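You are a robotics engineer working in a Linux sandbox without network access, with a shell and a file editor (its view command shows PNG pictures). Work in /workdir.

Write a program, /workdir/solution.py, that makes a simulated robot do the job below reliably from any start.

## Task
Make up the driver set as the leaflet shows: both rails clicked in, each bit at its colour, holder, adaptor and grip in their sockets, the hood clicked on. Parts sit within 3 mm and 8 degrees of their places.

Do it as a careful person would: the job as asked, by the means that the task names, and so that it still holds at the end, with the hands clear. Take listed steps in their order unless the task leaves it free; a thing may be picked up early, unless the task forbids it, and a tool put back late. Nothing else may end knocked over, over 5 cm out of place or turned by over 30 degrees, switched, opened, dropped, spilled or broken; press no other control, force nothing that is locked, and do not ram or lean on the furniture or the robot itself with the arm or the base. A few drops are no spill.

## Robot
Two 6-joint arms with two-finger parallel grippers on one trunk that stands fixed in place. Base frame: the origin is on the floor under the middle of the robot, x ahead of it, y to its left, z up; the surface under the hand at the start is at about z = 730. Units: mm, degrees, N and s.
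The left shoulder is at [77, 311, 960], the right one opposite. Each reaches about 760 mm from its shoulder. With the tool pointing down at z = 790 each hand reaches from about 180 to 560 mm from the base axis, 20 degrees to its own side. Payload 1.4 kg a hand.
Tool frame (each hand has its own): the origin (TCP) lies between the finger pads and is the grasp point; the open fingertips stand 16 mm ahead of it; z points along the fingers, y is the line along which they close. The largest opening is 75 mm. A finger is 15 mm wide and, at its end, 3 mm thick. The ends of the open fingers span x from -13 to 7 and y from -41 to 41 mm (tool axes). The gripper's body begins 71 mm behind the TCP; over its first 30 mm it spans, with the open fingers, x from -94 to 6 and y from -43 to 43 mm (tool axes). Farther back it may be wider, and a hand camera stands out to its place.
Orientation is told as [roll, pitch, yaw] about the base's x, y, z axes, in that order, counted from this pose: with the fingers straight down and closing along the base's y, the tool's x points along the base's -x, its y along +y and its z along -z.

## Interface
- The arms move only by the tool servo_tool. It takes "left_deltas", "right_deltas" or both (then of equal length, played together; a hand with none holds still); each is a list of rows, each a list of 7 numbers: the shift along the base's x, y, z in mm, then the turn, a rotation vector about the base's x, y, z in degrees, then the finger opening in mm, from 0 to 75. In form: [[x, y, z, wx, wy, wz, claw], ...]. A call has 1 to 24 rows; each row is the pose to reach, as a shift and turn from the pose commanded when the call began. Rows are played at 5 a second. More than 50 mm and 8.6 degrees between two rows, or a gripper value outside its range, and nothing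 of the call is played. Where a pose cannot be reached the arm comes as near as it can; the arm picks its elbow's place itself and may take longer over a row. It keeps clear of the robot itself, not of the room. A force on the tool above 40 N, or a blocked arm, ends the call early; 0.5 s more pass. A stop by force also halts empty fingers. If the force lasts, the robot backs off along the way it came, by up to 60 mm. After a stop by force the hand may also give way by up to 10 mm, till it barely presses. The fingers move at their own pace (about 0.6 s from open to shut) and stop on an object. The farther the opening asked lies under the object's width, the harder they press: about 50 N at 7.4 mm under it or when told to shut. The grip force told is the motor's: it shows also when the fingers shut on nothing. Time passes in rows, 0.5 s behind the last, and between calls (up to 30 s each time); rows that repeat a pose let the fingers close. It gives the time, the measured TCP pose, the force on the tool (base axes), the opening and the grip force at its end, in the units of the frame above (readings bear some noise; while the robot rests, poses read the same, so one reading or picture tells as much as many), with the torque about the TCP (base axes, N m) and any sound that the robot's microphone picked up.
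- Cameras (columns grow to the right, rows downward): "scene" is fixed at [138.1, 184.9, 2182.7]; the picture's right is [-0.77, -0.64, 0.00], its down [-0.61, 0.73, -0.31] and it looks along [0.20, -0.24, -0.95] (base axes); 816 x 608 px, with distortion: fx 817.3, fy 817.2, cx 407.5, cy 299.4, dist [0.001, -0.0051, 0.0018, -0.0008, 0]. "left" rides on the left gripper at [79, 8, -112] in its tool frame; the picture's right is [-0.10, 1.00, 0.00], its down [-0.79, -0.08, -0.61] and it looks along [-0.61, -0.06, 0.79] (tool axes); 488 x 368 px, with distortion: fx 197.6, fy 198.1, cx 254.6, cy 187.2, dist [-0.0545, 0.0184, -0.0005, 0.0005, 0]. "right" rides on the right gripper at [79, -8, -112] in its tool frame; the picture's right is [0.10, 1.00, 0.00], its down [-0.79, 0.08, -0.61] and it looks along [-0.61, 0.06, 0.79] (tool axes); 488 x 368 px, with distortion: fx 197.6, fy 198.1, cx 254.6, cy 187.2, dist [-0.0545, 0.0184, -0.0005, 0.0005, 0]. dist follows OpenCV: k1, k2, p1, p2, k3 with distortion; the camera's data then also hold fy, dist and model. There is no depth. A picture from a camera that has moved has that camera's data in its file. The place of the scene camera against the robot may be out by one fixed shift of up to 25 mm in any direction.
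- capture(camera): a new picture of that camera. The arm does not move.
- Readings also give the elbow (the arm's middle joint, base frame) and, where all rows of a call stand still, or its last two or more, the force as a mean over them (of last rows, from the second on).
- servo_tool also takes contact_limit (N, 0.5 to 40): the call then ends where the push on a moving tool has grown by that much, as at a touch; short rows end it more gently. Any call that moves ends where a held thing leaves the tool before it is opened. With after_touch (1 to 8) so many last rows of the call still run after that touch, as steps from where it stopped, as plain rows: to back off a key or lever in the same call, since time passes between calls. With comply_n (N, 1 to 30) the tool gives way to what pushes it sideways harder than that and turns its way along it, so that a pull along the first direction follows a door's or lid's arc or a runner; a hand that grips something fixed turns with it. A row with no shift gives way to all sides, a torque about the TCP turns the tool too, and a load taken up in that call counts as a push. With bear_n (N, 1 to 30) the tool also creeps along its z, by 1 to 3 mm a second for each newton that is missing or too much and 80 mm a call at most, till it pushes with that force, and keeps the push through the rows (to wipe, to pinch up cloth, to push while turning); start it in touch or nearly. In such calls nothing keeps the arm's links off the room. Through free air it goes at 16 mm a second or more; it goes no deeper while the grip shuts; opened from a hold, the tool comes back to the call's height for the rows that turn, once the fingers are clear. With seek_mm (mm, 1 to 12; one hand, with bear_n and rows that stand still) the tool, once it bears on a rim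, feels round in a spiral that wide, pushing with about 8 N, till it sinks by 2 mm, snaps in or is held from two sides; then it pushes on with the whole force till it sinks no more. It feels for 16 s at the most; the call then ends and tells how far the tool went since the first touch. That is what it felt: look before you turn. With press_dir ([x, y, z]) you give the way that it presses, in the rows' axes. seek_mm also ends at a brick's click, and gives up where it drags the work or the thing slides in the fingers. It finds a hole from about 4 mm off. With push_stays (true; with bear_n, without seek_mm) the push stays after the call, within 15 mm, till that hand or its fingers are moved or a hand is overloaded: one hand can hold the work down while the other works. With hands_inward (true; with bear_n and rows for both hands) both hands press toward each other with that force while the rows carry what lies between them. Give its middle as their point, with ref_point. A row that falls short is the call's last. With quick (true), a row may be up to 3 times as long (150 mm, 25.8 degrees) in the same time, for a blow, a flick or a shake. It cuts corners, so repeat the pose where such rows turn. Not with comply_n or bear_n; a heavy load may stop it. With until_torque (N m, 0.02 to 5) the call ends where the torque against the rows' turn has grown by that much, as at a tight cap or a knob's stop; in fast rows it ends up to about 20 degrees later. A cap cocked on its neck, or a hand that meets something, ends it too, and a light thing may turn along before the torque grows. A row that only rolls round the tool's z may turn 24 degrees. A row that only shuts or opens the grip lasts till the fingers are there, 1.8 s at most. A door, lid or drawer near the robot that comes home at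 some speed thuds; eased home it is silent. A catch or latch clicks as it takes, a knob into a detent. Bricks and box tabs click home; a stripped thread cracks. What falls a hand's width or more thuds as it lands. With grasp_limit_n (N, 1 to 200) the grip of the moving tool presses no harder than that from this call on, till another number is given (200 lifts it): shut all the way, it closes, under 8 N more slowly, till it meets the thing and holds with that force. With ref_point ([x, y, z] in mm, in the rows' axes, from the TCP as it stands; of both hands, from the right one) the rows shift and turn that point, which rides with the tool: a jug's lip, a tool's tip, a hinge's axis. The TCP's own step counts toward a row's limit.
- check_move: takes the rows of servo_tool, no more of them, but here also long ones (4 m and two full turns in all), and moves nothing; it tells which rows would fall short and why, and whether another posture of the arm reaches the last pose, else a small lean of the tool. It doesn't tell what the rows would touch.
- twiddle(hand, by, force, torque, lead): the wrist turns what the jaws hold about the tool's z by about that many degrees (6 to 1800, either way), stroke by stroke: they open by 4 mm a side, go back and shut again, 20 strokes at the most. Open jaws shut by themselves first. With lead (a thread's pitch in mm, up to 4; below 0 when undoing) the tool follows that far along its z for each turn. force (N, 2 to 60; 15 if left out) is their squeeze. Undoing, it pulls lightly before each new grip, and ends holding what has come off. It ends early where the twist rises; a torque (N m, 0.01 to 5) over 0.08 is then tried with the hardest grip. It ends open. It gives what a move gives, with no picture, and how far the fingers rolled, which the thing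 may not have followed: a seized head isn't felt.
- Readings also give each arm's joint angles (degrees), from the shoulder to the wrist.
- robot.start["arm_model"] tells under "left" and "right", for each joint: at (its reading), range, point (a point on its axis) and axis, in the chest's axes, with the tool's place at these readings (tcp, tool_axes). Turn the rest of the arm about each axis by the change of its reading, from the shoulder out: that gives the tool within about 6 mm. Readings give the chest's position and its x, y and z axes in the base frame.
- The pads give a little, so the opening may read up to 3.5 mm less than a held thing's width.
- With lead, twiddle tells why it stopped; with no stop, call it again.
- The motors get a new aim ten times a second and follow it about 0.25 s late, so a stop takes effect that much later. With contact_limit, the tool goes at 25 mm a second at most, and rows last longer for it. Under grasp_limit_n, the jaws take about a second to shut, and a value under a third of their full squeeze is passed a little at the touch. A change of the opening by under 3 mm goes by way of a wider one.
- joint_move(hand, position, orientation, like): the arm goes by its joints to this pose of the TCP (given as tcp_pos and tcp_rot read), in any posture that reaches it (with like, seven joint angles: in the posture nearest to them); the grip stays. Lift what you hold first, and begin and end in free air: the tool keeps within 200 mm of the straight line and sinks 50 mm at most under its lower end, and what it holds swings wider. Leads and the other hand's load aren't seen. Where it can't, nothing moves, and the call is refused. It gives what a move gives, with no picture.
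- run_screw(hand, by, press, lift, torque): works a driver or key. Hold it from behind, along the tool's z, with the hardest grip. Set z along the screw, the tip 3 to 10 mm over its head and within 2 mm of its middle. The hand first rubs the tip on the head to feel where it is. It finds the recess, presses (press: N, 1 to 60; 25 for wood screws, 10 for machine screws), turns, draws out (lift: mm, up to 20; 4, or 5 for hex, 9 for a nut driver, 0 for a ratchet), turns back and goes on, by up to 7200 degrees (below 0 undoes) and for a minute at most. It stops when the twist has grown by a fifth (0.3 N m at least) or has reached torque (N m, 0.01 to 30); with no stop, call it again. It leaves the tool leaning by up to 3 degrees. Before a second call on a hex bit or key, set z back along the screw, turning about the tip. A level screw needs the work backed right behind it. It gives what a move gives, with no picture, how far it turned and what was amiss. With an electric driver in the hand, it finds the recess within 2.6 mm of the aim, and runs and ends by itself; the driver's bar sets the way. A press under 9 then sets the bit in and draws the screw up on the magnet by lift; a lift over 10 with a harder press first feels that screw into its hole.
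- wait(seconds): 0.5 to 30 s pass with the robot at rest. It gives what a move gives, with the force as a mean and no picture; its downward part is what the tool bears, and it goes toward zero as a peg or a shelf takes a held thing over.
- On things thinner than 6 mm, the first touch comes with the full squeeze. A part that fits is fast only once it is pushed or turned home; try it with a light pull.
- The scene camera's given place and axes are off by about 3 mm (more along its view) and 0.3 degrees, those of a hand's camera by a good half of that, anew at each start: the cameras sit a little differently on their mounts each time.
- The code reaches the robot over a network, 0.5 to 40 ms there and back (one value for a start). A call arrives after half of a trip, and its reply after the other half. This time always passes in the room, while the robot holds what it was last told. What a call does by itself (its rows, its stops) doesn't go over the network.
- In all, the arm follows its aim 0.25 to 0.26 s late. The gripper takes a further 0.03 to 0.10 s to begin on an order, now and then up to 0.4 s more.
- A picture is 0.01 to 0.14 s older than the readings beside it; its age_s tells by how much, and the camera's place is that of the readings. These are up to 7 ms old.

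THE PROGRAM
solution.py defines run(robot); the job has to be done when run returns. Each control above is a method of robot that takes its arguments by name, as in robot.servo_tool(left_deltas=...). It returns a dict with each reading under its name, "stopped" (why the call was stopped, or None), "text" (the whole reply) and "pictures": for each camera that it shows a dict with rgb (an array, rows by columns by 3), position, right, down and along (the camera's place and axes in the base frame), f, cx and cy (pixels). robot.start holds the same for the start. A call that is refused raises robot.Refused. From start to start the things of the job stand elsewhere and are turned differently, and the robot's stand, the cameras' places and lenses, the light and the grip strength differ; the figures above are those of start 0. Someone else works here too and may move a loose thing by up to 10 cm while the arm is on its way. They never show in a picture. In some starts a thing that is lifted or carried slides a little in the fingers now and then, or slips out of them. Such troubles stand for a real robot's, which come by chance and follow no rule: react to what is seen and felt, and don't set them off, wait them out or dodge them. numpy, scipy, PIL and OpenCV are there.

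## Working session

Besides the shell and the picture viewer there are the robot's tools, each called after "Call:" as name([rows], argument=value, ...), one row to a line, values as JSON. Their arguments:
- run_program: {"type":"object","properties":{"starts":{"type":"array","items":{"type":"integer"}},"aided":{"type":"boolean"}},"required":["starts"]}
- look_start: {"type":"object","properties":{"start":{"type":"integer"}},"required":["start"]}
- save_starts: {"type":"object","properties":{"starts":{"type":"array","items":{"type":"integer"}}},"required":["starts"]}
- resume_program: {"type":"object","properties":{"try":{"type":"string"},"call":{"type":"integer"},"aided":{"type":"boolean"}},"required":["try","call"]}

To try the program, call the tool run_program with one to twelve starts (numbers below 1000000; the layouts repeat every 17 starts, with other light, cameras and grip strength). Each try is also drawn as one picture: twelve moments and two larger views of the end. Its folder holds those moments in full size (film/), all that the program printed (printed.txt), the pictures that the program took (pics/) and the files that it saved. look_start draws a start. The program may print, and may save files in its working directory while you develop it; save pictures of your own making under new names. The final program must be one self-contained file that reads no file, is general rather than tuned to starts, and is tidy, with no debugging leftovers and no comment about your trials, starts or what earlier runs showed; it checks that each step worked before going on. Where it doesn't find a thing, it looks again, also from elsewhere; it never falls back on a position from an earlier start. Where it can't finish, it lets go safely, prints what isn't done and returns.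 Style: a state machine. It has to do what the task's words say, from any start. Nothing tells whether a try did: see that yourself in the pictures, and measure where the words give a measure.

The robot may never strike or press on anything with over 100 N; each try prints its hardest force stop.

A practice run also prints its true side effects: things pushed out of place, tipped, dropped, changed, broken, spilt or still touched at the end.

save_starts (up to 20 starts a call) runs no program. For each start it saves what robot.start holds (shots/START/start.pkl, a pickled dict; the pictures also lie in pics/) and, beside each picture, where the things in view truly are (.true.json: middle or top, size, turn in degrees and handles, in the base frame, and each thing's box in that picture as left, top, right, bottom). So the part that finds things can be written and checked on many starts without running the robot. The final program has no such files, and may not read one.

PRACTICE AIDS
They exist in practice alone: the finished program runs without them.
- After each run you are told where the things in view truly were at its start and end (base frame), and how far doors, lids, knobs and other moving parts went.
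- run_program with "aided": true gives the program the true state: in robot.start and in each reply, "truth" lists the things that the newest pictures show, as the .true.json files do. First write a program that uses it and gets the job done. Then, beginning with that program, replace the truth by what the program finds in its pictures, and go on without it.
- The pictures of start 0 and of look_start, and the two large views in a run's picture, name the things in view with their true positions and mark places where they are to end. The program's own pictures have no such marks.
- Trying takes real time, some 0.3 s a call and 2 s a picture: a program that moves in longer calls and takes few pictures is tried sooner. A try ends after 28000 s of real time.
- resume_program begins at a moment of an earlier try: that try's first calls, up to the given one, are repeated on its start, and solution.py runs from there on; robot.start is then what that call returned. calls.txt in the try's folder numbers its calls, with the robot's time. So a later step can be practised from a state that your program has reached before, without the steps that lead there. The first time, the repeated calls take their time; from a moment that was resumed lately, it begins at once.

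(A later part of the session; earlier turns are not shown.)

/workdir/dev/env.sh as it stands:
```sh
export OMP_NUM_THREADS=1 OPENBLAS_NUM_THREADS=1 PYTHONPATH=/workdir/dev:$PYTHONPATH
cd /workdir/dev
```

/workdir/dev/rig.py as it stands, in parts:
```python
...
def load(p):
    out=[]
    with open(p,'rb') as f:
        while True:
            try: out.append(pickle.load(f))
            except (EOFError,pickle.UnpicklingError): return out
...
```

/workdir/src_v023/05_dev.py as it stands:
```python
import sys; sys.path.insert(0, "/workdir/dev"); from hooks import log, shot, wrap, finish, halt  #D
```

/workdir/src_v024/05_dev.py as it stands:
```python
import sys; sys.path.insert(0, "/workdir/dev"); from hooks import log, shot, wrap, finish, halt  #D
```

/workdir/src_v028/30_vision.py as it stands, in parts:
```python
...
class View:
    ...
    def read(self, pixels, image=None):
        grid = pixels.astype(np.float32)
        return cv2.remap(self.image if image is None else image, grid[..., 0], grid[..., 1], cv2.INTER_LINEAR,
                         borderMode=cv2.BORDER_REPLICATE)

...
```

```bash
cd /workdir; cat src/60_bench.py
```

```text
# ---------------------------------------------------------------------------------------------
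# The bench: what is known of the things on the table, kept up to date by looking.
# ---------------------------------------------------------------------------------------------

BOARD_TOP = 740.0
CASE_PLAY = np.array([0.15, 0.15, 0.01, 0.01, 0.01, 0.06])      # how far each may have moved since the last look
SEAT_PLAY = np.array([0.3, 0.3, 0.1, 0.1, 0.1, 0.3])
ASKEW_PLAY = np.array([1.0, 1.0, 1.0, 2.0, 2.0, 2.0])


def held_play(arm, down, across, swing):
    """Weights for the pose of a held part, which can slide between the pads and swing about them."""
    fall = -upward(arm.true) @ arm.true[:3, :3]
    lever = np.radians(np.cross(EY, arm.load.anchor[:3, 3] - 8 * EZ))
    ways = np.array([np.r_[fall, 0, 0, 0] * down, np.r_[np.cross(EY, fall), 0, 0, 0] * across, np.r_[lever, EY] * swing])
    return np.linalg.inv(ways.T @ ways + np.diag([0.05, 0.25, 0.05, 0.25, 0.05, 0.25]) ** 2)


class Bench:
    def __init__(self):
        self.parts = set_of_parts()
        self.board, self.case = Body(board_shape(), None), Body(case_shape(), None, CASE_PLAY)
        self.leaflet = Body(leaflet_shape(), None, used=False)
        self.view = self.ground = self.sought = None

    def locate(self, view):
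        """Finds the board, with the case on it, and the leaflet behind it in a view from afar."""
        outline = Body(Shape(self.board.shape.pieces + self.case.shape.pieces[:9]), pose((500, -50, BOARD_TOP)))
        places = lattice(range(380, 620, 6), range(-260, 200, 6), [BOARD_TOP])
        sweep(view, [outline], outline, level_poses(places, range(-4, 5, 2)), 3.0)
        outline.play = np.array([5, 5, 5, 0.1, 0.1, 1])
        search(view, [outline], outline)
        outline.play = np.array([15, 15, 15, 0.3, 0.3, 1])
        fit([view], [outline], (4.0, 2.0, 1.5))
        log("board", outline.frame[:3, 3], outline.match)  #D
        if outline.match < 0.3:
            return False
        level = level_poses([(*outline.frame[:2, 3], BOARD_TOP)], [azimuth(outline.frame[:, 0])])[0]
        view.frame = level @ inverse(outline.frame) @ view.frame
        self.board.frame = self.case.frame = level

        both = [Body(outline.shape, level, used=False), Body(self.leaflet.shape, level @ pose((230, 0, -BOARD_THICK)))]
        places = lattice(range(190, 300, 4), range(-150, 150, 4), [-BOARD_THICK])
        sweep(view, both, both[1], level @ level_poses(places, range(-10, 11, 2)), 2.0)
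        both[1].play = np.array([5, 5, 0.1, 0.1, 3, 2])
        fit([view], both, (4.0, 2.0, 1.5))
        self.leaflet.frame = both[1].frame
        self.ground = Relief(self.board, [self.board, self.case, self.leaflet])
        log("leaflet", step_between(level, self.leaflet.frame), both[1].match)  #D
        return True

    @property
    def top(self):
        return self.board.frame[2, 3]

    def on_board(self, x, y, z=0.0):
        return carry(self.board.frame, (x, y, z))

    def lying(self):
        """The parts whose places are known and that no hand holds."""
        return [part for part in self.parts if part.found and not part.on_hand]

    def relief(self, without=None):
        """All that a hand could run into. A part that went missing may still be where it was."""
        parts = [part for part in self.parts if part.frame is not None and not part.on_hand and part is not without]
        return Relief(self.board, [self.board, self.case, self.leaflet] + parts)

    def seat_of(self, part):
        """Where a part's foot belongs. A bit's seat goes with its rail."""
        seat = self.case.frame @ part.seat
        if part.rail is not None and part.rail.seated:
            seat = part.rail.frame @ inverse(self.nearest_seat(part.rail, part.rail.frame)) @ seat
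        return seat

    def nearest_seat(self, part, frame):
        """The part's seat, turned so that it is most like this pose."""
        seats = self.seat_of(part) @ part.seats()
        return seats[(seats[:, :3, 0] @ frame[:3, 0]).argmax()]

    def bodies(self, arm):
        """The bodies that this hand's camera can meet, each with its play, and the poses that some are tied to."""
        ties = {}
        for part in self.lying():
            part.used = not part.seated or isinstance(part, Block)
            if not part.seated:
                part.play = ASKEW_PLAY if part.askew else part.resting_play(part.frame, 1.0, 2.0)
            elif part.used:
                part.play, ties[part] = SEAT_PLAY, self.nearest_seat(part, part.frame)
            else:
                part.play, part.frame = None, self.seat_of(part)
        held = [] if arm.load is None else [arm.load]
        for part in held:
            part.used, part.play, ties[part] = True, held_play(arm, 0.15, 0.08, 0.1), part.anchor
        opening = max([arm.opening] + [part.breadth(part.frame) for part in held])
        fingers = Body(finger_shape(opening), np.eye(4), on_hand=True, used=False)
        return [self.board, self.case, self.leaflet, fingers] + self.lying() + held, ties

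    def calibrate(self, arm):
        """Finds out from the fingers, open and half shut, how the camera sits on the hand."""
        frame, play = np.eye(4), np.array([1.8, 1.5, 1.8, 0.2, 0.2, 0.2])
        for claw in (20, WIDE_OPEN):
            arm.set_claw(claw)
            view, fingers = arm.picture(), Body(finger_shape(arm.opening), frame, play, on_hand=True)
            view.play = None
            fit([view], [fingers, self.board.backdrop(), self.case.backdrop(), self.leaflet], (4.0, 2.0, 1.5))
            frame, play = fingers.frame, np.linalg.inv(fingers.spread)
        arm.mount, arm.calibrated = inverse(frame) @ arm.mount, True
        log("calib", arm.side, step_between(np.eye(4), frame), fingers.match)  #D

    def look(self, arm, survey=True):
        """Takes a picture and learns from it where the hand is and, in a survey, what has changed."""
        view = self.view = arm.picture()
        bodies, ties = self.bodies(arm)
        placed = self.place(view, bodies, ties, (8.0,) * survey + (4.0, 2.0, 1.5))
        shot(arm, view, bodies, placed)  #D
        if placed:
            arm.learn(view)
        elif self.sought in self.lying() and not self.sought.seated:
            self.sought.play = self.sought.resting_play(self.sought.frame, 3.0, 3.0)
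            fit([view.fixed()], [body.backdrop() for body in bodies if body is not self.sought] + [self.sought])
        if survey and arm.load is not None and arm.load.lead is not None:
            self.read_ends(view, bodies, arm.load)
        if arm.load is not None and (survey or (isinstance(arm.load, Peg) and not arm.bias.any())):
            self.follow_slide(view, bodies, arm, 0.1 if survey else 0.2)
        if survey and placed:
            self.take_stock(view, arm)
            for part in self.lying():
                if isinstance(part, Rail) and not part.seated:
                    self.read_faces(view, self.bodies(arm)[0], part)
                elif part is self.sought and part.lead is not None and part.frame[2, 2] < 0.9:
                    self.read_ends(view, self.bodies(arm)[0], part)
        return placed

    def place(self, view, bodies, ties, reaches):
        """Fits the view, searching ever more widely, till the board and the case are seen where they should be."""
        before, play = {item: item.frame for item in [view] + bodies}, view.play
        unsure = np.trace(np.linalg.inv(play)[:3, :3]) > 12
        for attempt, wider in enumerate((1, 1, 2, 2, 3)):
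            if attempt or unsure:
                view.play = play / wider ** 2
                search(view, bodies, view, (6.0, 4.0, 2.5, 1.5) if attempt else (4.0, 2.5, 1.5), attempt)
            view.play = play
            fit([view], bodies, reaches, {**before, **ties})
            seen = self.board.seen + self.case.seen
            view.match = (self.board.seen * self.board.match + self.case.seen * self.case.match) / max(seen, 1e-6)
            view.attempt, view.seen = attempt, seen  #D
            if view.match > 0.46 and seen > 8:
                return True
            for item, frame in before.items():
                item.frame = frame
        return False

    @staticmethod
    def follow_slide(view, bodies, arm, margin):
        """Finds a held part anew if it has slid between the pads: straight down, or a long one also along them
        and swinging. The new pose has to fit better by the margin."""
        part, up = arm.load, upward(arm.true) @ arm.true[:3, :3]
        small, down, any_way = ((2, 2, 2), 0), ((6, 0.1, 0.1), 0), ((8, 0.2 + part.span / 100, 7), 0.05)
        for spreads, more in (down,) if isinstance(part, Peg) else (small, down, any_way):
            trial = Body(part.shape, part.anchor, held_play(arm, *spreads), on_hand=True)
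            scene = [body.backdrop() for body in bodies if body is not part] + [trial]
            if spreads[0] < 3:
                fit([view.fixed()], scene, (4.0,), {trial: part.anchor})
            elif part.match < 0.7:
                search(view, scene, trial, (2.5, 1.5))
            fit([view.fixed()], scene, (2.5, 1.5), {trial: part.anchor})
            rise = up @ (carry(trial.frame, part.middle) - carry(part.anchor, part.middle))
            can_be = rise < (2.5 if isinstance(part, Peg) else 6) and carry(trial.frame, part.shape.cloud)[:, 2].min() < TIP - 2
            if (can_be and trial.match > max(part.match + margin + more, 0.45)
                    and trial.seen * trial.match > part.seen * part.match + 1.5):
                log("slid", part.name, step_between(part.anchor, trial.frame), part.match, trial.match, part.seen, trial.seen)  #D
                part.frame = part.anchor = trial.frame
                part.seen, part.match = trial.seen, trial.match
            if part.match > 0.75:
                break

    def take_stock(self, view, arm):
        """Looks for the parts that are missing, and anew for those that do not fit where they were."""
        near = [part for part in self.lying() if not part.seated and part.seen > 12
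                and length(part.centre - view.camera[:3, 3]) < SIGHT - 30]
        doubted = [part for part in near if part.match < 0.3
                   or (isinstance(part, Block) and part.seen > 60 and (part.match < 0.6 or part is self.sought))]
        missing = doubted + [part for part in self.parts if not part.found]
        for part in doubted:
            log("doubt", part.name, part.seen, part.match)  #D
            part.found = False
        if not missing:
            return
        finder = Finder(view.fixed(), self.bodies(arm)[0], self.ground)
        for part, trial in finder.assign(missing, self.sought):
            moved = np.inf if part.frame is None else length(carry(trial.frame, part.middle) - part.centre)
            if part in doubted and moved > 10 and trial.match < part.match + 0.1:
                continue
            stayed = moved < 5 and trial.frame[2, 2] * part.frame[2, 2] > 0.9
            if stayed and isinstance(part, Peg):
                trial.frame = pose(trial.frame[:3, 3], part.frame[:3, :3])
            elif isinstance(part, Peg) and (moved > 5 or trial.frame[:3, 2] @ part.frame[:3, 2] < 0.9):
                part.lead = 0.0 if trial.frame[2, 2] < 0.9 else None
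            if isinstance(part, Block):
                trial.frame = part.like_before(trial.frame)
            if moved > 30 and isinstance(part, Rail):
                part.clues = []
            part.keyed = trial.in_hole or (stayed and part.keyed)
            part.frame, part.askew, part.rivals, part.found = trial.frame, trial.askew, trial.rivals, True
            part.match = trial.match
            log("found", part.name, carry(inverse(self.board.frame), part.centre), part.frame[2, :3], trial.colour, trial.match, trial.askew, part.keyed)  #D
        for part in doubted:
            if not part.found and (part.match > 0.3 or finder.likeness(finder.evidence(part), part.frame[None]) > 1.1):
                part.found = all(length(other.centre - part.centre) > 30 for other in self.lying()
                                 if other.name == part.name)

    @staticmethod
    def read_ends(view, bodies, peg):
        """Turns a peg that has fallen over end for end once it has fitted the pictures better that way round."""
        trials = [Body(peg.shape, frame, np.array([1, 1, 1, 1, 1, 1.0]), peg.on_hand)
                  for frame in (peg.frame, peg.frame @ peg.reverse)]
        for trial in trials:
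            fit([view.fixed()], [body.backdrop() for body in bodies if body is not peg] + [trial], (2.5, 1.5))
        if min(trial.seen for trial in trials) > 12:
            peg.lead += trials[0].match - trials[1].match
        log("ends", peg.name, peg.lead, trials[0].match, trials[1].match, trials[0].seen, trials[1].seen)  #D
        if peg.lead < 0:
            peg.lead, peg.frame, peg.match, peg.rivals = -peg.lead, peg.frame @ peg.reverse, trials[1].match, []
            peg.anchor = peg.frame

    @staticmethod
    def read_faces(view, bodies, rail):
        """Notes which of the rail's faces that are in plain sight have holes, and which have none."""
        others = [body for body in bodies if body is not rail]
        for frame in rail.doubles(rail.frame) if rail.match > 0.5 else []:
            rows = carry(inverse(view.camera) @ frame, rail.ROW + lattice(range(-8, 9, 2), (-2, 0, 2), [0])[:, None])
            pixels, row = view.pixels(rows), rows[len(rows) // 2]
            facing = -unit(row.mean(0)) @ view.camera[:3, :3].T @ frame[:3, 2]
            if facing > 0.4 and length(row.mean(0)) < SIGHT + 50 and view.inside(pixels).all() and (
                    view.cast(others, view.pixels(row))[1] > row[:, 2] - 3).all():
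                steps = np.diff(np.log(view.read(pixels).mean(2) + 10)) * (1, -1, 1, -1, 1, -1)
                contrast = np.abs(np.median(steps, axis=1)).max()
                rail.clues.append((frame[:3, 2], 3 if contrast > 0.35 else -1))
                if rail.votes([frame])[0] < 4: log("face", frame[:3, 2], facing, contrast)  #D
        rail.turn_right()

    def check_seats(self, arm, parts):
        """What the last view tells of each of these parts' seats that it shows: how plainly the part's colours and
        edges are there, and by what step it is off."""
        view, bodies, told = self.view.fixed(), self.bodies(arm)[0], {}
        gain = colour_gain(view, bodies)
        for part in parts:
            others = [body.backdrop() for body in bodies if body is not part]
            seat = self.seat_of(part)
            trial = Body(part.shape, seat, np.array([1, 1, 3, 2, 2, 2]))
            fit([view], others + [trial], (4.0, 2.0, 1.5))
            if trial.seen > 12:
                off = carry(trial.frame, part.middle) - carry(seat, part.middle)
                told[part] = np.r_[presence(view, others, trial, gain) + trial.match, off]
                log("check", part.name, told[part], trial.seen, trial.match)  #D
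        return told
```

```bash
cd /workdir; ls runs/035_start111/ | head -20; cat dev/show.sh; grep -n "wider\|yellow\|adaptor" runs/035_start111/log.txt | cut -c1-170 | head -70
```

```text
calls.pkl
calls.txt
film
film.png
out.txt
pics
printed.txt
shots.pkl
solution.py
#!/bin/bash
# show.sh RUN from to : compact log
awk -v a=$2 -v b=$3 '$1>=a && $1<=b' /workdir/runs/$1/out.txt | grep -v -E 'CHOOSE|look . +m (0.[6-9].|1.00) n [0-9]* a 0 +$' | sed -E 's/  +/ /g; s/([ [-])0\.([0-9])/\1.\2/g; s/ a 0//; s/TRUE-EST/TE/' | cut -c1-140grep: runs/035_start111/log.txt: No such file or directory
```

```bash
cd /workdir; grep -n "wider\|found yellow\|found adaptor\|check yellow\|check adaptor\|shut\|doubt" runs/035_start111/out.txt | cut -c1-190 | head -70
```

```text
14:8 found adaptor [40.3 180.0 22.5] [0.00 -0.00 1.00] 1.02 0.63 False True
143:89 doubt rail 138.00 0.71
150:94   shut 0.00 [2.2 -0.00 28.8]
163:100 doubt rail 131.00 0.79
170:111   shut 14.70 [-0.58 0.00 29.1]
196:136 doubt rail 138.00 0.74
205:142   shut 14.70 [1.5 0.00 30.3]
232:178   shut 10.30 [11.9 -0.00 37.5]
257:205   shut 10.30 [12.8 -0.00 38.1]
294:242 found yellow bit [-56.5 -204.4 24.8] [0.00 0.00 1.00] 0.24 0.71 False False
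303:249 SETBACK the jaws have something wider
309:253 found yellow bit [-56.7 -204.9 24.8] [0.00 0.00 1.00] 0.45 0.65 False False
314:255 doubt yellow bit 31.90 0.28
322:259 found yellow bit [-61.7 -207.2 24.8] [0.01 0.01 1.00] 0.59 0.60 False False
331:264   shut 11.70 [11.2 -0.00 37.3]
343:279 found yellow bit [-65.8 58.5 24.7] [0.00 0.00 1.00] 0.12 0.81 False False
352:285 SETBACK the jaws have something wider
361:293 found yellow bit [-65.1 58.7 24.7] [-0.00 -0.00 1.00] 0.36 0.88 False False
370:298   shut 11.50 [11.4 0.00 37.5]
400:328 check yellow bit [1.45 0.41 0.50 -0.57] 21.50 0.65
409:334   shut 10.60 [11.9 -0.00 37.0]
437:357   shut 10.60 [16.8 -0.00 34.9]
465:387   shut 10.30 [17.2 -0.00 34.7]
498:421   shut 10.30 [18.1 -0.00 36.2]
525:447   shut 10.60 [22.5 0.00 31.1]
551:470   shut 10.60 [13.3 0.00 38.4]
595:514   shut 10.80 [14.4 -0.00 43.3]
614:535 doubt adaptor 20.40 0.05
620:538 found adaptor [40.9 179.7 22.5] [-0.00 -0.01 1.00] 1.19 0.57 False True
629:545   shut 10.30 [16.2 0.00 34.5]
922:857 check adaptor [1.22 -0.58 0.43 -2.2] 23.70 0.34
931:863   shut 18.60 [15.3 -0.00 35.7]
969:894 check yellow bit [1.24 -0.20 -0.63 -1.00] 28.60 0.53
976:894 check adaptor [1.23 0.50 -0.09 0.33] 29.40 0.23
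981:896 check yellow bit [0.88 0.93 -1.10 -0.99] 24.50 0.55
988:896 check adaptor [1.38 0.68 -0.91 -0.95] 22.70 0.18
993:898 check yellow bit [1.15 0.44 -0.72 -1.9] 14.50 0.53
1000:898 check adaptor [1.5 0.63 -0.53 -0.48] 21.60 0.10
1006:900 doubt hood 191.00 0.98
1012:905   shut 57.70 [16.9 0.00 50.5]
1077:1027 doubt hood 187.00 0.78
1083:1030   shut 57.50 [13.9 -0.00 50.7]
1148:1144 doubt hood 185.00 0.74
1154:1151   shut 57.70 [14.8 -0.00 49.7]
```

```bash
cd /workdir; cat > dev/t82.py <<'EOF'
import glob,re,collections
res=collections.defaultdict(list)
for f in sorted(glob.glob('/workdir/runs/0[23]*_start*/out.txt')):
    part=None
    for line in open(f):
        w=line.split()
        if len(w)>2 and w[1]=='GRASP': part=' '.join(w[2:-1])
        if len(w)>2 and w[1]=='shut' and part:
            k='bit' if 'bit' in part else part
            res[k].append((float(w[2]),f.split('/')[-2],w[0],part))
        if 'something wider' in line: print(f.split('/')[-2],line.strip(),part)
import numpy as np
for k in ('bit','holder','adaptor','grip'):
    v=np.array([r[0] for r in res[k]]); print(k,sorted(collections.Counter(np.round(v,1).tolist()).items()))
print([r for r in res['bit']+res['holder'] if r[0]>10.9]); print([r for r in res['adaptor'] if 5<r[0]<11.3])
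EOF
python3 dev/t82.py; cat src/50_arm.py | sed -n 1,260p
```

```text
029_start36 616 SETBACK the jaws have something wider purple bit
029_start36 805 SETBACK the jaws have something wider adaptor
035_start111 249 SETBACK the jaws have something wider yellow bit
035_start111 285 SETBACK the jaws have something wider yellow bit
bit [(10.2, 1), (10.3, 14), (10.4, 110), (10.5, 187), (10.6, 147), (10.7, 53), (10.8, 15), (10.9, 3), (11.5, 2), (11.7, 1)]
holder [(10.4, 1), (10.5, 15), (10.6, 15), (10.7, 17), (10.8, 11), (10.9, 1)]
adaptor [(10.3, 1), (10.7, 1), (11.2, 3), (11.3, 5), (11.4, 11), (11.5, 19), (11.6, 17), (11.7, 4), (11.8, 1)]
grip [(18.5, 1), (18.6, 1), (18.7, 6), (18.8, 9), (18.9, 26), (19.0, 25), (19.1, 5), (19.2, 2)]
[(11.5, '021_start12', '273', 'yellow bit'), (11.7, '035_start111', '264', 'yellow bit'), (11.5, '035_start111', '298', 'yellow bit')]
[(11.2, '020_start1', '599', 'adaptor'), (10.7, '021_start12', '682', 'adaptor'), (11.2, '028_start22', '467', 'adaptor'), (11.2, '034_start73', '471', 'adaptor'), (10.3, '035_start111', '545', 'adaptor')]


# ---------------------------------------------------------------------------------------------
# One arm. "tool" is the pose that the motors tell, "true" the pose that the pictures have shown.
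# ---------------------------------------------------------------------------------------------

LAG = np.array([0.27, 1.42, 0.72, 0.68, 0.72, 0.68])        # how far friction holds each joint back
DROOP = np.array([0.0, 0.2, 0.05, 0.0, 0.0, 0.0])           # where in that band gravity leaves it
TRAIL = np.array([0.0, 0.0, 0.0, 0.5, 0.5, 0.5])            # by how many rows the wrist is later than the arm
STICTION = np.array([0.5, 0.6, 0.35, 0.2, 0.1, 0.1])        # what a tap needs beyond the lag to move a joint
TAP_GAIN = np.array([2.0, 1.5, 2.0, 2.5, 3.3, 3.3])         # and beyond that for each degree of the step
JERK = np.array([0.11, 0.15, 0.2, 0.08, 0.05, 0.05])        # how uncertain that step is
SPRING = np.array([70.0, 70.0, 70.0, 10.0, 10.0, 10.0])     # the joints' stiffness, N m per radian
WIDE_OPEN, FULL_SQUEEZE, SLIPPING_SQUEEZE, LIGHT_SQUEEZE = 75.0, 200, 6, 2
Pace = collections.namedtuple("Pace", "most gather shed")   # a row's length, and how fast that grows and shrinks
CROSSING, RISING, SINKING, CREEPING = Pace(1, 0.4, 0.16), Pace(0.6, 0.045, 0.3), Pace(0.6, 0.2, 0.035), Pace(0.07, 0, 0)


class Setback(Exception):
    """A step did not go as planned."""


class Sag:
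    """Learns from pictures how far the hand truly is from its readings, posture by posture."""

    STEADY = np.array([0.8, 1.0, 1.2, 2.0, 1.8, 1.8]) ** 2
    CHANGING = np.array([0.25, 0.5, 0.6, 0.9, 0.7, 0.5]) ** 2
    SLACK = np.array([0.15, 0.1, 0.1, 0.2, 0.1, 0.1]) ** 2
    SHIFT = np.diag([12.0, 12.0, 4.0, 0.0, 0.0, 0.0]) ** 2
    FRAME = np.diag([3.0, 3.0, 3.0, 0.3, 0.3, 0.3]) ** 2
    SPAN = np.array([45.0, 35.0, 45.0, 45.0, 40.0, 70.0])

    def __init__(self, chain):
        self.chain = chain
        self.travel = 0.0
        self.looks = []
        self.shift = np.zeros(3)            # the part of the error that no posture changes

    def site(self, angles, travel):
        return angles[None], self.chain.rates(angles)[None], np.array([travel])

    def likeness(self, these, those):
        (qa, ja, ta), (qb, jb, tb) = these, those
        near = np.exp(-0.5 * np.sum(((qa[:, None] - qb) / self.SPAN) ** 2, axis=2))[..., None]
        recent = np.exp(-np.abs(ta[:, None] - tb) / 4.0)[..., None]
        joints = self.STEADY + near * self.CHANGING + recent * self.SLACK
        blocks = np.einsum("aij,abj,bkj->aibk", ja, joints, jb)
        blocks += (0.5 + 0.5 * near[:, None]) * self.FRAME[None, :, None, :] + self.SHIFT[None, :, None, :]
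        return blocks.reshape(6 * len(qa), 6 * len(qb))

    def learn(self, angles, error, spread):
        if len(self.looks) >= 45:
            older = self.sites[0][:-3] / self.SPAN
            gaps = np.linalg.norm(older[:, None] - older, axis=2) + 99 * np.tri(len(older))
            del self.looks[gaps.min(1).argmin()]
        self.looks.append((self.site(angles, self.travel), error, spread))
        sites, errors, spreads = zip(*self.looks)
        self.sites = [np.concatenate(column) for column in zip(*sites)]
        self.inverse = np.linalg.inv(self.likeness(self.sites, self.sites) + block_diag(*spreads))
        self.weights = self.inverse @ np.concatenate(errors)
        self.shift = ((self.SHIFT + 0.75 * self.FRAME) @ self.weights.reshape(-1, 6).sum(0))[:3]

    def expect(self, angles, travel=0.0):
        """The likely error at these angles, reached after that much more travel, and its covariance."""
        here = self.site(angles, self.travel + travel)
        own = self.likeness(here, here)
        if not self.looks:
            return np.zeros(6), own
        shared = self.likeness(here, self.sites)
        return shared @ self.weights, own - shared @ self.inverse @ shared.T


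class Arm:
    def __init__(self, robot, side):
        self.robot, self.side = robot, side
        self.chain = Chain(robot.start, side)
        self.sag = Sag(self.chain)
        self.angles, self.heard = self.chain.zero, ""
        self.take(robot.start)
        self.command, self.claw = self.angles, min(self.opening, WIDE_OPEN)
        self.bias, self.stickier = np.zeros(6), np.zeros((3, 6))
        self.mount = inverse(self.tool) @ camera_pose(robot.start["pictures"][side])
        self.calibrated, self.adrift, self.parked, self.load = False, False, False, None

    def take(self, reply):
        rot = Rotation.from_euler("xyz", reply[self.side + "_tcp_rot"], degrees=True).as_matrix()
        self.note(pose(reply[self.side + "_tcp_pos"], rot @ TOOL_DOWN),
                  np.array(reply[self.side + "_joint angles"])[JOINTS])
        self.opening = reply[self.side + "_opening"]
        self.heard += str(reply.get("heard", ""))
        self.force = np.array(reply[self.side + "_contact_force"])  #D

    def note(self, tool, rough):
        """Sharpens the rounded joint angles with the tool's pose."""
        rates = self.chain.rates(rough)
        angles = rough + np.linalg.solve(rates.T @ rates + np.eye(6),
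                                         rates.T @ step_between(self.chain.forward(rough), tool))
        self.sag.travel += np.abs(angles - self.angles).max()
        self.angles, self.tool = angles, self.chain.forward(angles)
        self.true = nudged(self.tool, self.sag.expect(angles)[0])

    def solve(self, frames):
        """Rough joint angles for true poses, and the room that they leave."""
        return self.chain.solve(shifted(frames, -self.sag.shift))

    def angles_for(self, frame):
        """The joint readings at which the hand truly has this pose. At the end of the wrist's range it turns away."""
        angles = self.solve(frame)[0]
        for _ in range(4):
            error = self.sag.expect(angles, np.abs(angles - self.angles).max())[0]
            free, bound = self.chain.forward(np.array([angles, angles.clip(self.chain.low + 1, self.chain.high - 1)]))
            frame = nudged(frame, step_between(free, bound) * (0, 0, 0, 1, 1, 1))
            angles = self.chain.solve(nudged(frame, -error))[0]
        return angles

    def send(self, commands, claws=None, **options):
        """Plays joint commands, with more rows put between any two that lie too far apart."""
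        claws = np.broadcast_to(self.claw if claws is None else claws, len(commands)).clip(0, WIDE_OPEN)
        rows = [(self.command, self.claw)]
        for command, claw in zip(np.clip(commands, self.chain.low + 0.3, self.chain.high - 0.3), claws):
            step = step_between(*self.chain.forward(np.array([rows[-1][0], command])))
            count = int(max(length(step[:3]) / 46, length(step[3:]) / 8.0)) + 1
            rows += [(between, float(claw)) for between in np.linspace(rows[-1][0], command, count + 1)[1:]]
        for first in range(1, len(rows), 24):
            some, aim = rows[first:first + 24], self.chain.forward(self.command)
            deltas = [step_between(aim, self.chain.forward(command)).tolist() + [claw] for command, claw in some]
            reply = self.robot.servo_tool(**{self.side + "_deltas": deltas}, **options)
            self.take(reply)
            self.command, self.claw = some[-1]
            if reply["stopped"]:
                self.command, self.bias, self.adrift = self.angles, np.zeros(6), True
                raise Setback(reply["stopped"])

    def rows_along(self, path, pace):
        """Commands for a path of joint angles: paced, and set ahead of each joint by its friction."""
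        path = np.array([self.angles] + list(path))
        frames = self.chain.forward(path)
        steps = np.array([step_between(a, b) for a, b in zip(frames, frames[1:])])
        cost = np.hypot(np.linalg.norm(steps[:, :3], axis=1) / 42, np.linalg.norm(steps[:, 3:], axis=1) / 7.5)
        along, marks = np.r_[0, np.cumsum(cost + 1e-6)], [0]
        while marks[-1] < along[-1]:
            count = np.arange(np.count_nonzero(marks) + 1)
            marks = np.cumsum(np.minimum(pace.most, 0.07 + np.minimum(pace.gather * count, pace.shed * count[::-1])))
        marks = marks * along[-1] / marks[-1]
        wanted = np.array([np.interp(marks, along, column) for column in path.T]).T
        lead, rows = np.clip(self.command - self.bias - self.angles + DROOP, -LAG, LAG), []
        for before, angles, after in zip(np.vstack([path[0], wanted]), wanted, np.vstack([wanted[1:], wanted[-1]])):
            lead = np.clip(lead + 8 * (angles - before), -LAG, LAG)
            rows.append(angles + lead - DROOP + TRAIL * (after - angles))
        return rows

    def line(self, start, goal):
        """Joint angles along the straight line between two postures."""
        first, last = self.chain.forward(np.array([start, goal]))
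        step = step_between(first, last)
        shares = np.linspace(0, 1, int(length(step[:3]) / 10 + length(step[3:]) / 3) + 2)
        return list(self.chain.solve([nudged(first, step * share) for share in shares])[0][1:])

    def move(self, frames, pace, claw=None):
        """Takes the hand along straight lines through these true poses."""
        path = [self.angles]
        for frame in frames:
            path += self.line(path[-1], self.angles_for(frame))
        rows = self.rows_along(path[1:], pace)
        self.bias, self.parked = np.zeros(6), False
        self.send(rows + [rows[-1], 0.3 * rows[-1] + 0.7 * (path[-1] - DROOP)], claw)
        if length(step_between(self.tool, self.chain.forward(path[-1]))[:3]) > 18:
            self.adrift = True
            raise Setback("the hand fell short")

    def tap(self, step):
        """Turns joints by small steps: a short jolt frees each, and for a longer step a pull follows it."""
        way, size, start = np.sign(step).astype(int), np.abs(step), self.angles
        lag = LAG + self.stickier[way, range(6)]
        rest = np.where(way, start + step - DROOP, self.command)
        jolt = np.where(way, start - DROOP + way * (lag + STICTION + TAP_GAIN * np.minimum(size, 0.35)), rest)
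        pull = rest + way * lag * (size > 0.45)
        self.send([jolt] + [pull, pull] * int(size.max() > 0.45) + [rest])
        short = np.clip(size - way * (self.angles - start), -0.3, 0.3)
        self.stickier[way, range(6)] = np.clip(lag - LAG + short, -0.6, 0.9)

    def trim(self, point, wish, weights, near):
        """Makes a small step (shift of a point on the tool, turn) by those joints that can make it most exactly.
        Tells how much of it is left."""
        rates, start = weights @ self.chain.rates(self.angles, point - self.sag.shift), self.angles
        for _ in range(8):
            left, best = weights @ wish - rates @ (self.angles - start), (np.inf, None)
            for chosen in itertools.product((0.0, 1.0), repeat=6):
                some = rates * chosen
                step = np.linalg.solve(some.T @ some + 0.02 * np.eye(6), some.T @ left)
                cost = np.sum((some @ step - left) ** 2) + np.sum((some * JERK) ** 2)
                best = min(best, (cost, step * (np.abs(step) > 0.03)), key=lambda pair: pair[0])
            if left @ left - best[0] < near ** 2:
                break
            self.tap(best[1])
        log("  trimmed", weights @ wish - rates @ (self.angles - start))  #D
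        return length(weights @ wish - rates @ (self.angles - start))

    def swing(self, point):
        """How a point of the tool moves for a degree of the shoulder alone."""
        return self.chain.rates(self.angles, point - self.sag.shift)[:3, 1]

    def dip(self, point, depth):
        """Lowers a point by the shoulder alone, so that it keeps to its arc however the joints stick."""
        rows = self.rows_along([self.angles - np.eye(6)[1] * depth / self.swing(point)[2]], CREEPING)
        self.send(rows + rows[-1:] * 2)

    def press(self, point, step, force, claw=None):
        """Moves a point of the tool by a step (shift, turn about it) while it pushes down with this force."""
        goal = nudged(pose(point), np.asarray(step, float)) @ pose(-point) @ self.true
        target = self.angles + self.solve(goal)[0] - self.solve(self.true)[0]
        rates = np.degrees(self.chain.rates(self.angles, point - self.sag.shift)[2]) / 1000
        bias = np.degrees(-force * rates / SPRING)
        rows = self.rows_along(self.line(self.angles, target), CREEPING)
        rows += [rows[-1]] * 2
        shares = np.minimum(np.arange(1, len(rows) + 1) / (len(rows) - 1), 1)[:, None]
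        rows, self.bias = rows + self.bias + shares * (bias - self.bias), bias
        self.send(rows, None if claw is None else np.interp(range(len(rows)), (0, len(rows) - 2), (self.claw, claw)))

    def relax(self):
        self.bias = np.zeros(6)
        self.send([self.angles])

    def set_claw(self, claw, squeeze=FULL_SQUEEZE):
        self.send([self.command], claw, grasp_limit_n=squeeze)

    def reset_aim(self, frame):
        """Goes to a pose in free air by a call that makes the commanded pose known again."""
        command = np.clip(self.angles_for(frame), self.chain.low + 2, self.chain.high - 2) - DROOP
        aim = self.chain.forward(command)
        rot = Rotation.from_matrix(aim[:3, :3] @ TOOL_DOWN).as_euler("xyz", degrees=True)
        self.take(self.robot.joint_move(hand=self.side, position=aim[:3, 3].tolist(), orientation=rot.tolist(),
                                        like=np.insert(command, 2, 0).tolist()))
        self.command, self.bias, self.adrift = command, np.zeros(6), False

    def picture(self):
        """A view from the hand's camera, at the pose that is expected and with the play that this has."""
        reply = self.robot.capture(camera=self.side)
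        picture = reply["pictures"][self.side]
        self.heard += str(reply.get("heard", ""))
        view = View(picture, self.true, self.mount)
        view.play = np.linalg.inv(2 * self.sag.expect(self.angles)[1] + np.diag([0.5, 0.5, 0.5, 0.2, 0.2, 0.2]) ** 2)
        return view

    def learn(self, view):
        """Takes in what the picture itself, without the expectation, tells of the hand's pose."""
        weight = np.linalg.inv(view.spread)
        spread = np.linalg.inv(weight - view.play + stiffness([30, 30, 30, 10, 10, 10]))
        error = step_between(self.tool, self.true) + spread @ weight @ step_between(self.true, view.frame)
        self.sag.learn(self.angles, error, spread + np.diag([0.05, 0.05, 0.05, 0.02, 0.02, 0.02]) ** 2)
        self.true = view.frame
```

```bash
cd /workdir; . dev/env.sh; cat ds.py | head -40; sed -n 1,60p /workdir/runs/035_start111/out.txt | cut -c1-170
```

```text
from lib import *
from rig import load
import hooks;hooks.S['quiet']=True
TN={'rail':'bit rail','holder':'silver bit holder','adaptor':'gold socket adaptor','grip':'stubby grip','hood':'clear hood'}
def tname(n): return TN.get(n,n.replace(' bit',' collar bit'))
PARTS={p.name:p for p in set_of_parts()};BOARD,CASES,LEAF=board_shape(),case_shape(),leaflet_shape()
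def tframe(p,t,flip=1):
    tilt=t.get('tilt',0);ax=turn(EZ*t['yaw'])@(turn(EX*tilt*flip) if isinstance(p,Block) else turn(EY*tilt*flip))
    return pose(np.array(t['centre'])-ax@p.middle,ax)
def looks(run,only=None):
    C=load(f'/workdir/runs/{run}/calls.pkl');s0=int(run.split('start')[1])%17;known={}
    for c in C:
        for t in c[2].get('truth',[]) or []:
            if 'centre' in t: known[(t['name'],*np.round(t['centre']))]=t
    for s in load(f'/workdir/runs/{run}/shots.pkl'):
        if only and s['n'] not in only: continue
        v=View(C[s['n']][2]['pictures'][s['side']],s['frame'],s['mount']);M=s['fixed'][0]@pose(-np.array(CASE[s0]+(740,)))
        B=[Body(BOARD,s['fixed'][0]),Body(CASES,s['fixed'][1]),Body(LEAF,s['fixed'][2],used=False),Body(finger_shape(s['opening']),np.eye(4),on_hand=True,used=False)]
        K=[Body(PARTS[n].shape,f,None,h,u) for n,f,h,u,_,_ in s['parts']]
        T=[(n,M@tframe(p,t),t) for n,p in PARTS.items() for t in known.values() if t['name']==tname(n)]
        yield s,v,B,K,T
RUNS14=[f'014_start{k}' for k in(4,8,15,0,12,7,14,16)]
if __name__=='__main__':
    run,ks,sc=sys.argv[1],eval(sys.argv[2]),float(sys.argv[3]);crop=eval(sys.argv[5]) if len(sys.argv)>5 else None;raw=len(sys.argv)>6
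    ims=[];L=[]
    for s,v,B,K,T in looks(run,ks):
        if raw: B=[Body(BOARD,pose((0,0,-1e4)))];K=[]
        ims.append(overlay(v,B+K,sc,crop));L.append(s['n'])
    mont(ims,int(sys.argv[4]),1,'/workdir/v/a.png',L)
0 LOCATE None None
1 board [476.2 -18.6 736.4] 0.77
1 leaflet [239.9 -94.7 -10.0 0.02 1.29 4.0] 0.81
1 CHOOSE None None
1 SURVEY None None
7 calib left [-2.7 -1.6 1.34 0.14 -0.01 0.00] 0.95
8   look l  m 0.83 n 980 a 0  
8 found purple bit [40.0 220.2 24.7] [-0.00 -0.00 1.00] 1.02 0.99 False True
8 found pink bit [-20.3 260.2 24.7] [0.00 0.00 1.00] 0.99 0.96 False True
8 found white bit [40.0 300.3 24.8] [0.00 0.00 1.00] 0.91 0.91 False True
8 found red bit [39.7 260.5 24.7] [0.00 0.00 1.00] 0.81 0.87 False True
8 found orange bit [-19.9 219.8 24.7] [0.00 0.00 1.00] 0.76 0.84 False True
8 found green bit [-20.6 300.2 24.8] [0.00 0.00 1.00] 0.96 0.64 False True
8 found adaptor [40.3 180.0 22.5] [0.00 -0.00 1.00] 1.02 0.63 False True
8 CHOOSE None None
8 SURVEY None None
10   look l  m 0.89 n 549 a 0  
10 found rail [148.1 -16.5 7.1] [-0.00 0.00 1.00] 1.05 0.94 False False
10 found rail [143.9 97.5 7.0] [0.00 -0.00 1.00] 1.03 0.78 False False
10 face [-0.00 0.00 1.00] 0.52 1.82
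10 face [-0.12 0.99 -0.00] 0.67 0.12
10 face [-0.00 0.00 1.00] 0.65 1.71
10 CHOOSE None None
10 SURVEY None None
16 calib right [-0.30 -0.39 -0.68 -0.04 -0.03 -0.04] 0.90
17   look r  m 0.93 n 527 a 0  
17 face [0.13 -0.99 0.00] 0.42 0.05
17 face [-0.37 -0.93 -0.00] 0.87 0.08
17 CHOOSE None None
17 SURVEY None None
19   look r  m 0.87 n 1083 a 0  
19 found holder [-35.2 -235.1 27.0] [-0.00 -0.00 1.00] 1.18 0.94 False True
19 found hood [89.3 -282.6 30.0] [-0.00 0.00 1.00] 1.26 0.95 False False
19 CHOOSE None None
19 SURVEY None None
21   look r  m 1.00 n 171 a 0  
21 CHOOSE None None
21 SURVEY None None
23   look r  m 0.79 n 634 a 0  
23 CHOOSE None None
23 FIND yellow bit None
23 SURVEY yellow bit None
25   look r  m 0.87 n 229 a 0  
25 CHOOSE yellow bit None
25 SURVEY yellow bit None
27   look r  m 0.77 n 296 a 0  
27 face [-0.37 -0.93 -0.00] 0.87 0.10
27 CHOOSE yellow bit None
27 SURVEY yellow bit None
31   look l  m 0.88 n 899 a 0  
31 found blue bit [-20.2 180.3 24.7] [0.00 -0.00 1.00] 0.44 0.60 False True
31 CHOOSE yellow bit None
31 SURVEY yellow bit None
33   look l  m 0.88 n 461 a 0  
33 face [-0.13 0.99 -0.00] 0.63 0.09
33 CHOOSE yellow bit None
33 SURVEY yellow bit None
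36   look r  m 0.86 n 683 a 0  
36 face [0.13 -0.99 0.00] 0.51 0.06
36 face [-0.37 -0.93 -0.00] 0.90 0.05
```

```bash
cd /workdir; . dev/env.sh; cat > t83.py <<'EOF'
from lib import *
from rig import load
import re
for run in sys.argv[2:]:
    C=load(f'/workdir/runs/{run}/calls.pkl')
    lines=open(f'/workdir/runs/{run}/out.txt').read().split('\n')
    on=False;print(run)
    for l in lines:
        w=l.split()
        if len(w)>2 and w[1].isupper() and w[1]!='SETBACK':
            on=sys.argv[1] in l and w[1] in('SLIP_IN','SQUARE_UP','LET_GO')
            if on: print(' ',w[1],end=':')
        if on and len(w)>2 and (w[1]=='push' or (w[1]=='look' and st=='LET_GO')):
            k=int(w[0]);c=C[k][2]
            t=[t for t in c.get('truth',[]) if sys.argv[1] in t['name']]
            side='left' if 'left' in str(C[k][1]) else 'right'
            y=(t[0]['yaw']%60-30) if t else np.nan
            print(' (%s tw%s op%.1f z%.1f yaw%.1f)'%(k,w[4][:4] if w[1]=='push' else '',c[side+'_opening'],t[0]['centre'][2] if t else 0,y),end='')
        if on and w[1].isupper(): st=w[1]
    print()
EOF
python3 t83.py adaptor 035_start103 035_start104 035_start105 035_start108 035_start112 035_start113 035_start115 035_start116 035_start118; grep -n "def twists" -A16 /workdir/src/70_plan.py
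```

```text
035_start103
  SLIP_IN:156:    def twists(self, arm):
157-        """Steps by which the held part can be twisted in its hole: first the way with more room, then back."""
158-        frame, angles = arm.true @ self.part.frame, np.arange(8, 57, 8)
159-        grasp = Grasps([(inverse(self.part.frame), self.part.width, 0.0, True, False)])
160-        rooms = []
161-        for sense in (1, -1):
162-            frames = frame @ level_poses([(0, 0, 0)], sense * angles)
163-            rooms.append((int(np.cumprod(np.isfinite(self.costs(arm, frames, grasp, 0.0)[:, 0])).sum()), sense))
164-        (less, _), (more, sense) = sorted(rooms)
165-        return [8 * sense] * more + [-8 * sense] * (more + min(less, 7 - more))Traceback (most recent call last):
  File "/workdir/dev/t83.py", line 18, in <module>
    print(' (%s tw%s op%.1f z%.1f yaw%.1f)'%(k,w[4][:4] if w[1]=='push' else '',c[side+'_opening'],t[0]['centre'][2] if t else 0,y),end='')
                                                                                ~^^^^^^^^^^^^^^^^^
KeyError: 'right_opening'
```

```bash
cd /workdir; . dev/env.sh; sed -i "s/c\[side+'_opening'\]/C[k-1][2].get(side+'_opening',0)/; s/side='left' if.*/side=SIDE/; s/if on: print(' ',w\[1\],end=':')/if on: print(' ',w[1],end=':');SIDE=w[-1]/" t83.py; python3 t83.py adaptor 035_start103 035_start104 035_start105 035_start108 035_start112 035_start113 035_start115 035_start116 035_start118
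```

```text
035_start103
  SLIP_IN: (442 tw0.00 op11.6 z779.0 yaw-26.0) (444 tw0.00 op11.6 z779.0 yaw-26.0) (446 tw8 op11.6 z779.0 yaw-18.0) (448 tw8 op11.6 z777.0 yaw-10.0) (450 tw8 op11.6 z774.0 yaw-2.0) (452 tw0.00 op11.6 z768.0 yaw-2.0)  SQUARE_UP: (456 tw8 op12.2 z769.0 yaw6.0) (458 tw8 op12.2 z769.0 yaw14.0) (460 tw8 op12.2 z769.0 yaw21.0) (462 tw-6.0 op12.2 z769.0 yaw15.0) (464 tw-6.0 op12.2 z769.0 yaw9.0)  LET_GO: (468 tw op20.1 z768.0 yaw9.0)
035_start104
  SLIP_IN: (455 tw0.00 op11.5 z771.0 yaw-5.0) (457 tw0.00 op11.5 z768.0 yaw-5.0)  SQUARE_UP: (461 tw8 op12.2 z769.0 yaw3.0) (463 tw8 op12.2 z769.0 yaw11.0) (465 tw8 op12.2 z769.0 yaw19.0) (467 tw-6.0 op12.2 z768.0 yaw13.0) (469 tw-6.0 op12.2 z768.0 yaw7.0)  LET_GO: (473 tw op20.2 z768.0 yaw7.0)
035_start105
  SLIP_IN: (396 tw0.00 op11.6 z771.0 yaw-12.0) (398 tw0.00 op11.6 z768.0 yaw-12.0)  SQUARE_UP: (402 tw8 op12.2 z769.0 yaw-4.0) (404 tw8 op12.2 z770.0 yaw4.0) (406 tw8 op12.2 z772.0 yaw12.0) (408 tw-6.0 op12.2 z771.0 yaw5.0) (410 tw-6.0 op12.2 z771.0 yaw-1.0)  LET_GO: (414 tw op20.2 z768.0 yaw-1.0)
035_start108
  SLIP_IN: (359 tw0.00 op11.5 z771.0 yaw-3.0) (361 tw0.00 op11.5 z768.0 yaw-3.0)  SQUARE_UP: (365 tw8 op12.2 z769.0 yaw5.0) (367 tw8 op12.2 z770.0 yaw13.0) (369 tw8 op12.2 z771.0 yaw20.0) (371 tw-6.0 op12.2 z771.0 yaw14.0) (373 tw-6.0 op12.2 z771.0 yaw8.0)  LET_GO: (377 tw op20.2 z768.0 yaw8.0)
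035_start112
  SLIP_IN: (446 tw0.00 op11.7 z770.0 yaw5.0) (448 tw0.00 op11.7 z768.0 yaw5.0)  SQUARE_UP: (452 tw8 op12.2 z768.0 yaw13.0) (454 tw8 op12.2 z768.0 yaw20.0) (456 tw8 op12.2 z769.0 yaw26.0) (458 tw-6.0 op12.2 z769.0 yaw20.0) (460 tw-6.0 op12.2 z769.0 yaw14.0)  LET_GO: (464 tw op20.3 z768.0 yaw13.0)
035_start113
  SLIP_IN: (328 tw0.00 op11.6 z773.0 yaw5.0) (330 tw0.00 op11.6 z768.0 yaw5.0)  SQUARE_UP: (334 tw8 op12.2 z768.0 yaw13.0) (336 tw8 op12.2 z768.0 yaw20.0) (338 tw8 op12.2 z768.0 yaw27.0) (340 tw-6.0 op12.2 z769.0 yaw21.0) (342 tw-6.0 op12.2 z769.0 yaw14.0)  LET_GO: (346 tw op20.0 z769.0 yaw13.0)
035_start115
  SLIP_IN: (440 tw0.00 op11.5 z771.0 yaw-3.0) (442 tw0.00 op11.5 z768.0 yaw-3.0)  SQUARE_UP: (446 tw8 op12.2 z768.0 yaw5.0) (448 tw8 op12.2 z769.0 yaw13.0) (450 tw8 op12.2 z768.0 yaw21.0) (452 tw-6.0 op12.2 z769.0 yaw14.0) (454 tw-6.0 op12.2 z768.0 yaw8.0)  LET_GO: (458 tw op20.2 z768.0 yaw8.0)
035_start116
  SLIP_IN: (544 tw0.00 op11.3 z771.0 yaw3.0) (546 tw0.00 op11.3 z768.0 yaw3.0)  SQUARE_UP: (550 tw8 op12.1 z769.0 yaw11.0) (552 tw8 op12.1 z769.0 yaw18.0) (554 tw8 op12.1 z769.0 yaw26.0) (556 tw-6.0 op12.1 z769.0 yaw20.0) (558 tw-6.0 op12.1 z769.0 yaw14.0)  LET_GO: (562 tw op20.2 z768.0 yaw11.0)
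035_start118
  SLIP_IN: (399 tw0.00 op11.5 z779.0 yaw24.0) (401 tw0.00 op11.5 z779.0 yaw24.0) (403 tw8 op11.5 z779.0 yaw-28.0) (405 tw8 op11.5 z779.0 yaw-20.0) (407 tw8 op11.5 z772.0 yaw-12.0) (409 tw0.00 op11.5 z768.0 yaw-12.0)  SQUARE_UP: (413 tw-8 op12.1 z768.0 yaw-19.0) (415 tw-8 op12.1 z769.0 yaw-25.0) (417 tw-8 op12.1 z769.0 yaw28.0) (419 tw6.00 op12.1 z769.0 yaw-27.0) (421 tw6.00 op12.1 z769.0 yaw-21.0)  LET_GO: (425 tw op20.1 z769.0 yaw-16.0)
```

```bash
cd /workdir; cat dev/hooks.py; cat src/05_dev.py; cat build.py
```

```text
import pickle,os,time,numpy as np
from rig import Rig,Replay,Resumed
VAR=eval(open('/workdir/dev/var.txt').read())
S=dict(out=None,rig=None,shots=None,t0=time.time(),quiet=False)
def fmt(a):
    if isinstance(a,np.ndarray): return '['+' '.join('%.1f'%x if abs(x)>=1.5 else '%.2f'%x for x in a.ravel())+']'
    if isinstance(a,(float,np.floating)): return '%.2f'%a
    return str(a)
LIMIT=eval(open('/workdir/dev/limit.txt').read())
def halt():
    if S['out'] is None: return False
    r=S['rig'];return S.get('setbacks',0)>=LIMIT['setbacks'] or r.n>LIMIT['calls'] or time.time()-S['t0']>LIMIT['real'] or os.path.exists('/workdir/STOP')
def log(*a):
    if a and a[0]=='SETBACK': S['setbacks']=S.get('setbacks',0)+1
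    if a and a[0] in('GRASP','CARRY','LINE_UP','SET_DOWN','RECOVER','CHOOSE'): S['state'],S['part'],S['moves']=a[0],a[1],0
    if a and a[0]=='  shut': S['state']='LIFT'
    if a and a[0]=='  way': S['state']='CROSS'
    if a and a[0]=='  look' and S.get('state')=='CROSS': S['state']='DOWN'
    if S['quiet']: return
    r=S['rig'];line=('%d '%r.n if r else '')+' '.join(fmt(x) for x in a)
    if S['out']: print(line,file=S['out'],flush=True)
    else: print(line)
def wrap(robot):
    if isinstance(robot,Replay): S['rig']=robot;return robot
    if robot.start.get('t',0)>1 or 'arm_model' not in robot.start: robot=Resumed(robot,*VAR['resume'])
    if VAR.get('drops'): robot=Dropper(robot)
    S['rig']=Rig(robot);S['out']=open('out.txt','w');S['shots']=open('shots.pkl','wb');return S['rig']
def shot(arm,view,bodies,placed):
    if S['out'] or S.get('verbose'): log('  look',arm.side[0],'LOST' if not placed else '','m',view.match,'n',int(view.seen),'a',view.attempt,('held %.2f'%arm.load.match) if arm.load is not None else '',truth(arm,view,bodies))
    if S['shots']:
        pickle.dump(dict(n=S['rig'].n,side=arm.side,frame=view.frame,mount=view.mount,opening=arm.opening,placed=placed,prior=arm.true,fixed=[b.frame for b in bodies[:3]],parts=[(b.name,b.frame,b.on_hand,b.used,b.seen,b.match) for b in bodies[4:]]),S['shots']);S['shots'].flush()
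def finish(): log('END cpu %.0f real %.0f'%(time.process_time(),time.time()-S['t0']))

TN={'rail':'bit rail','holder':'silver bit holder','adaptor':'gold socket adaptor','grip':'stubby grip','hood':'clear hood'}
def truth(arm,view,bodies):
    T=getattr(S['rig'],'last',{}).get('truth') or [];p=arm.load
    for t in T:
        if t['name']=='driver set board': S['board']=np.array(t['centre'])-(40,0,2)
    if p is None or 'board' not in S: return ''
    f=view.frame@p.frame;c=f[:3,:3]@p.middle+f[:3,3]-bodies[0].frame[:3,3];c=bodies[0].frame[:3,:3].T@c+S['board']
    E=[(np.array(t['centre'])-c,t) for t in T if t['name']==TN.get(p.name,p.name.replace(' bit',' collar bit'))]
    if not E: return ''
    e,t=min(E,key=lambda x:np.linalg.norm(x[0]));return 'TRUE-EST '+fmt(e)+' tilt %s/%.0f'%(t.get('tilt',0),np.degrees(np.arccos(min(f[2,2],1))))

class Dropper:
    "lets parts fall on purpose, to try the recovery"
    def __init__(s,robot):
        s.robot=robot;s.start=robot.start;s.Refused=robot.Refused
        r=np.random.default_rng(int(abs(robot.start['pictures']['scene']['rgb'].sum()))+VAR.get('seed',0));s.plan={}
        for n in ['rail']+[c+' bit' for c in 'red orange yellow green blue purple pink white'.split()]+['holder','adaptor','grip','hood']:
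            if r.random()<VAR['drops'].get(n,VAR['drops']['bit'] if 'bit' in n else 0): s.plan[n]=(r.choice(['LIFT','CROSS','DOWN'],p=[.25,.35,.4]),r.uniform(.55,1) if n else 0,r.random())
    def __getattr__(s,name):
        if name.startswith('__'): raise AttributeError(name)
        def call(**kw):
            p=s.plan.get(S.get('part'))
            if name=='servo_tool' and p and p[0]==S.get('state'):
                key=list(kw)[0];rows=kw[key];side=key[:-7]
                if len(rows)>=7:
                    del s.plan[S['part']];k=int((len(rows)-3)*(p[1] if p[0]=='LIFT' else p[2]*(.75 if p[0]=='DOWN' else 1)))
                    w=min(75,(58 if S['part']=='hood' else 20)+14)
                    o=dict(s.robot.servo_tool(**{key:rows[:k+1]+[r[:6]+[w] for r in rows[k+1:k+3]]+[rows[min(k+2,len(rows)-1)][:6]+[c] for c in(w,0,0)]}))
                    o['stopped']='dropped on purpose';log('DROP',S['part'],p[0],np.array(o[side+'_tcp_pos']));return o
            return getattr(s.robot,name)(**kw)
        return call
import sys; sys.path.insert(0, "/workdir/dev"); from hooks import log, shot, wrap, finish, halt, VAR  #D
import glob,sys
text=''.join(open(f).read() for f in sorted(glob.glob('/workdir/src/*.py')))
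if 'final' in sys.argv: text=''.join(l for l in text.splitlines(True) if not l.rstrip().endswith('#D'))
open('/workdir/solution.py','w').write(text);compile(text,'solution.py','exec');print(len(text.splitlines()),'lines')
```

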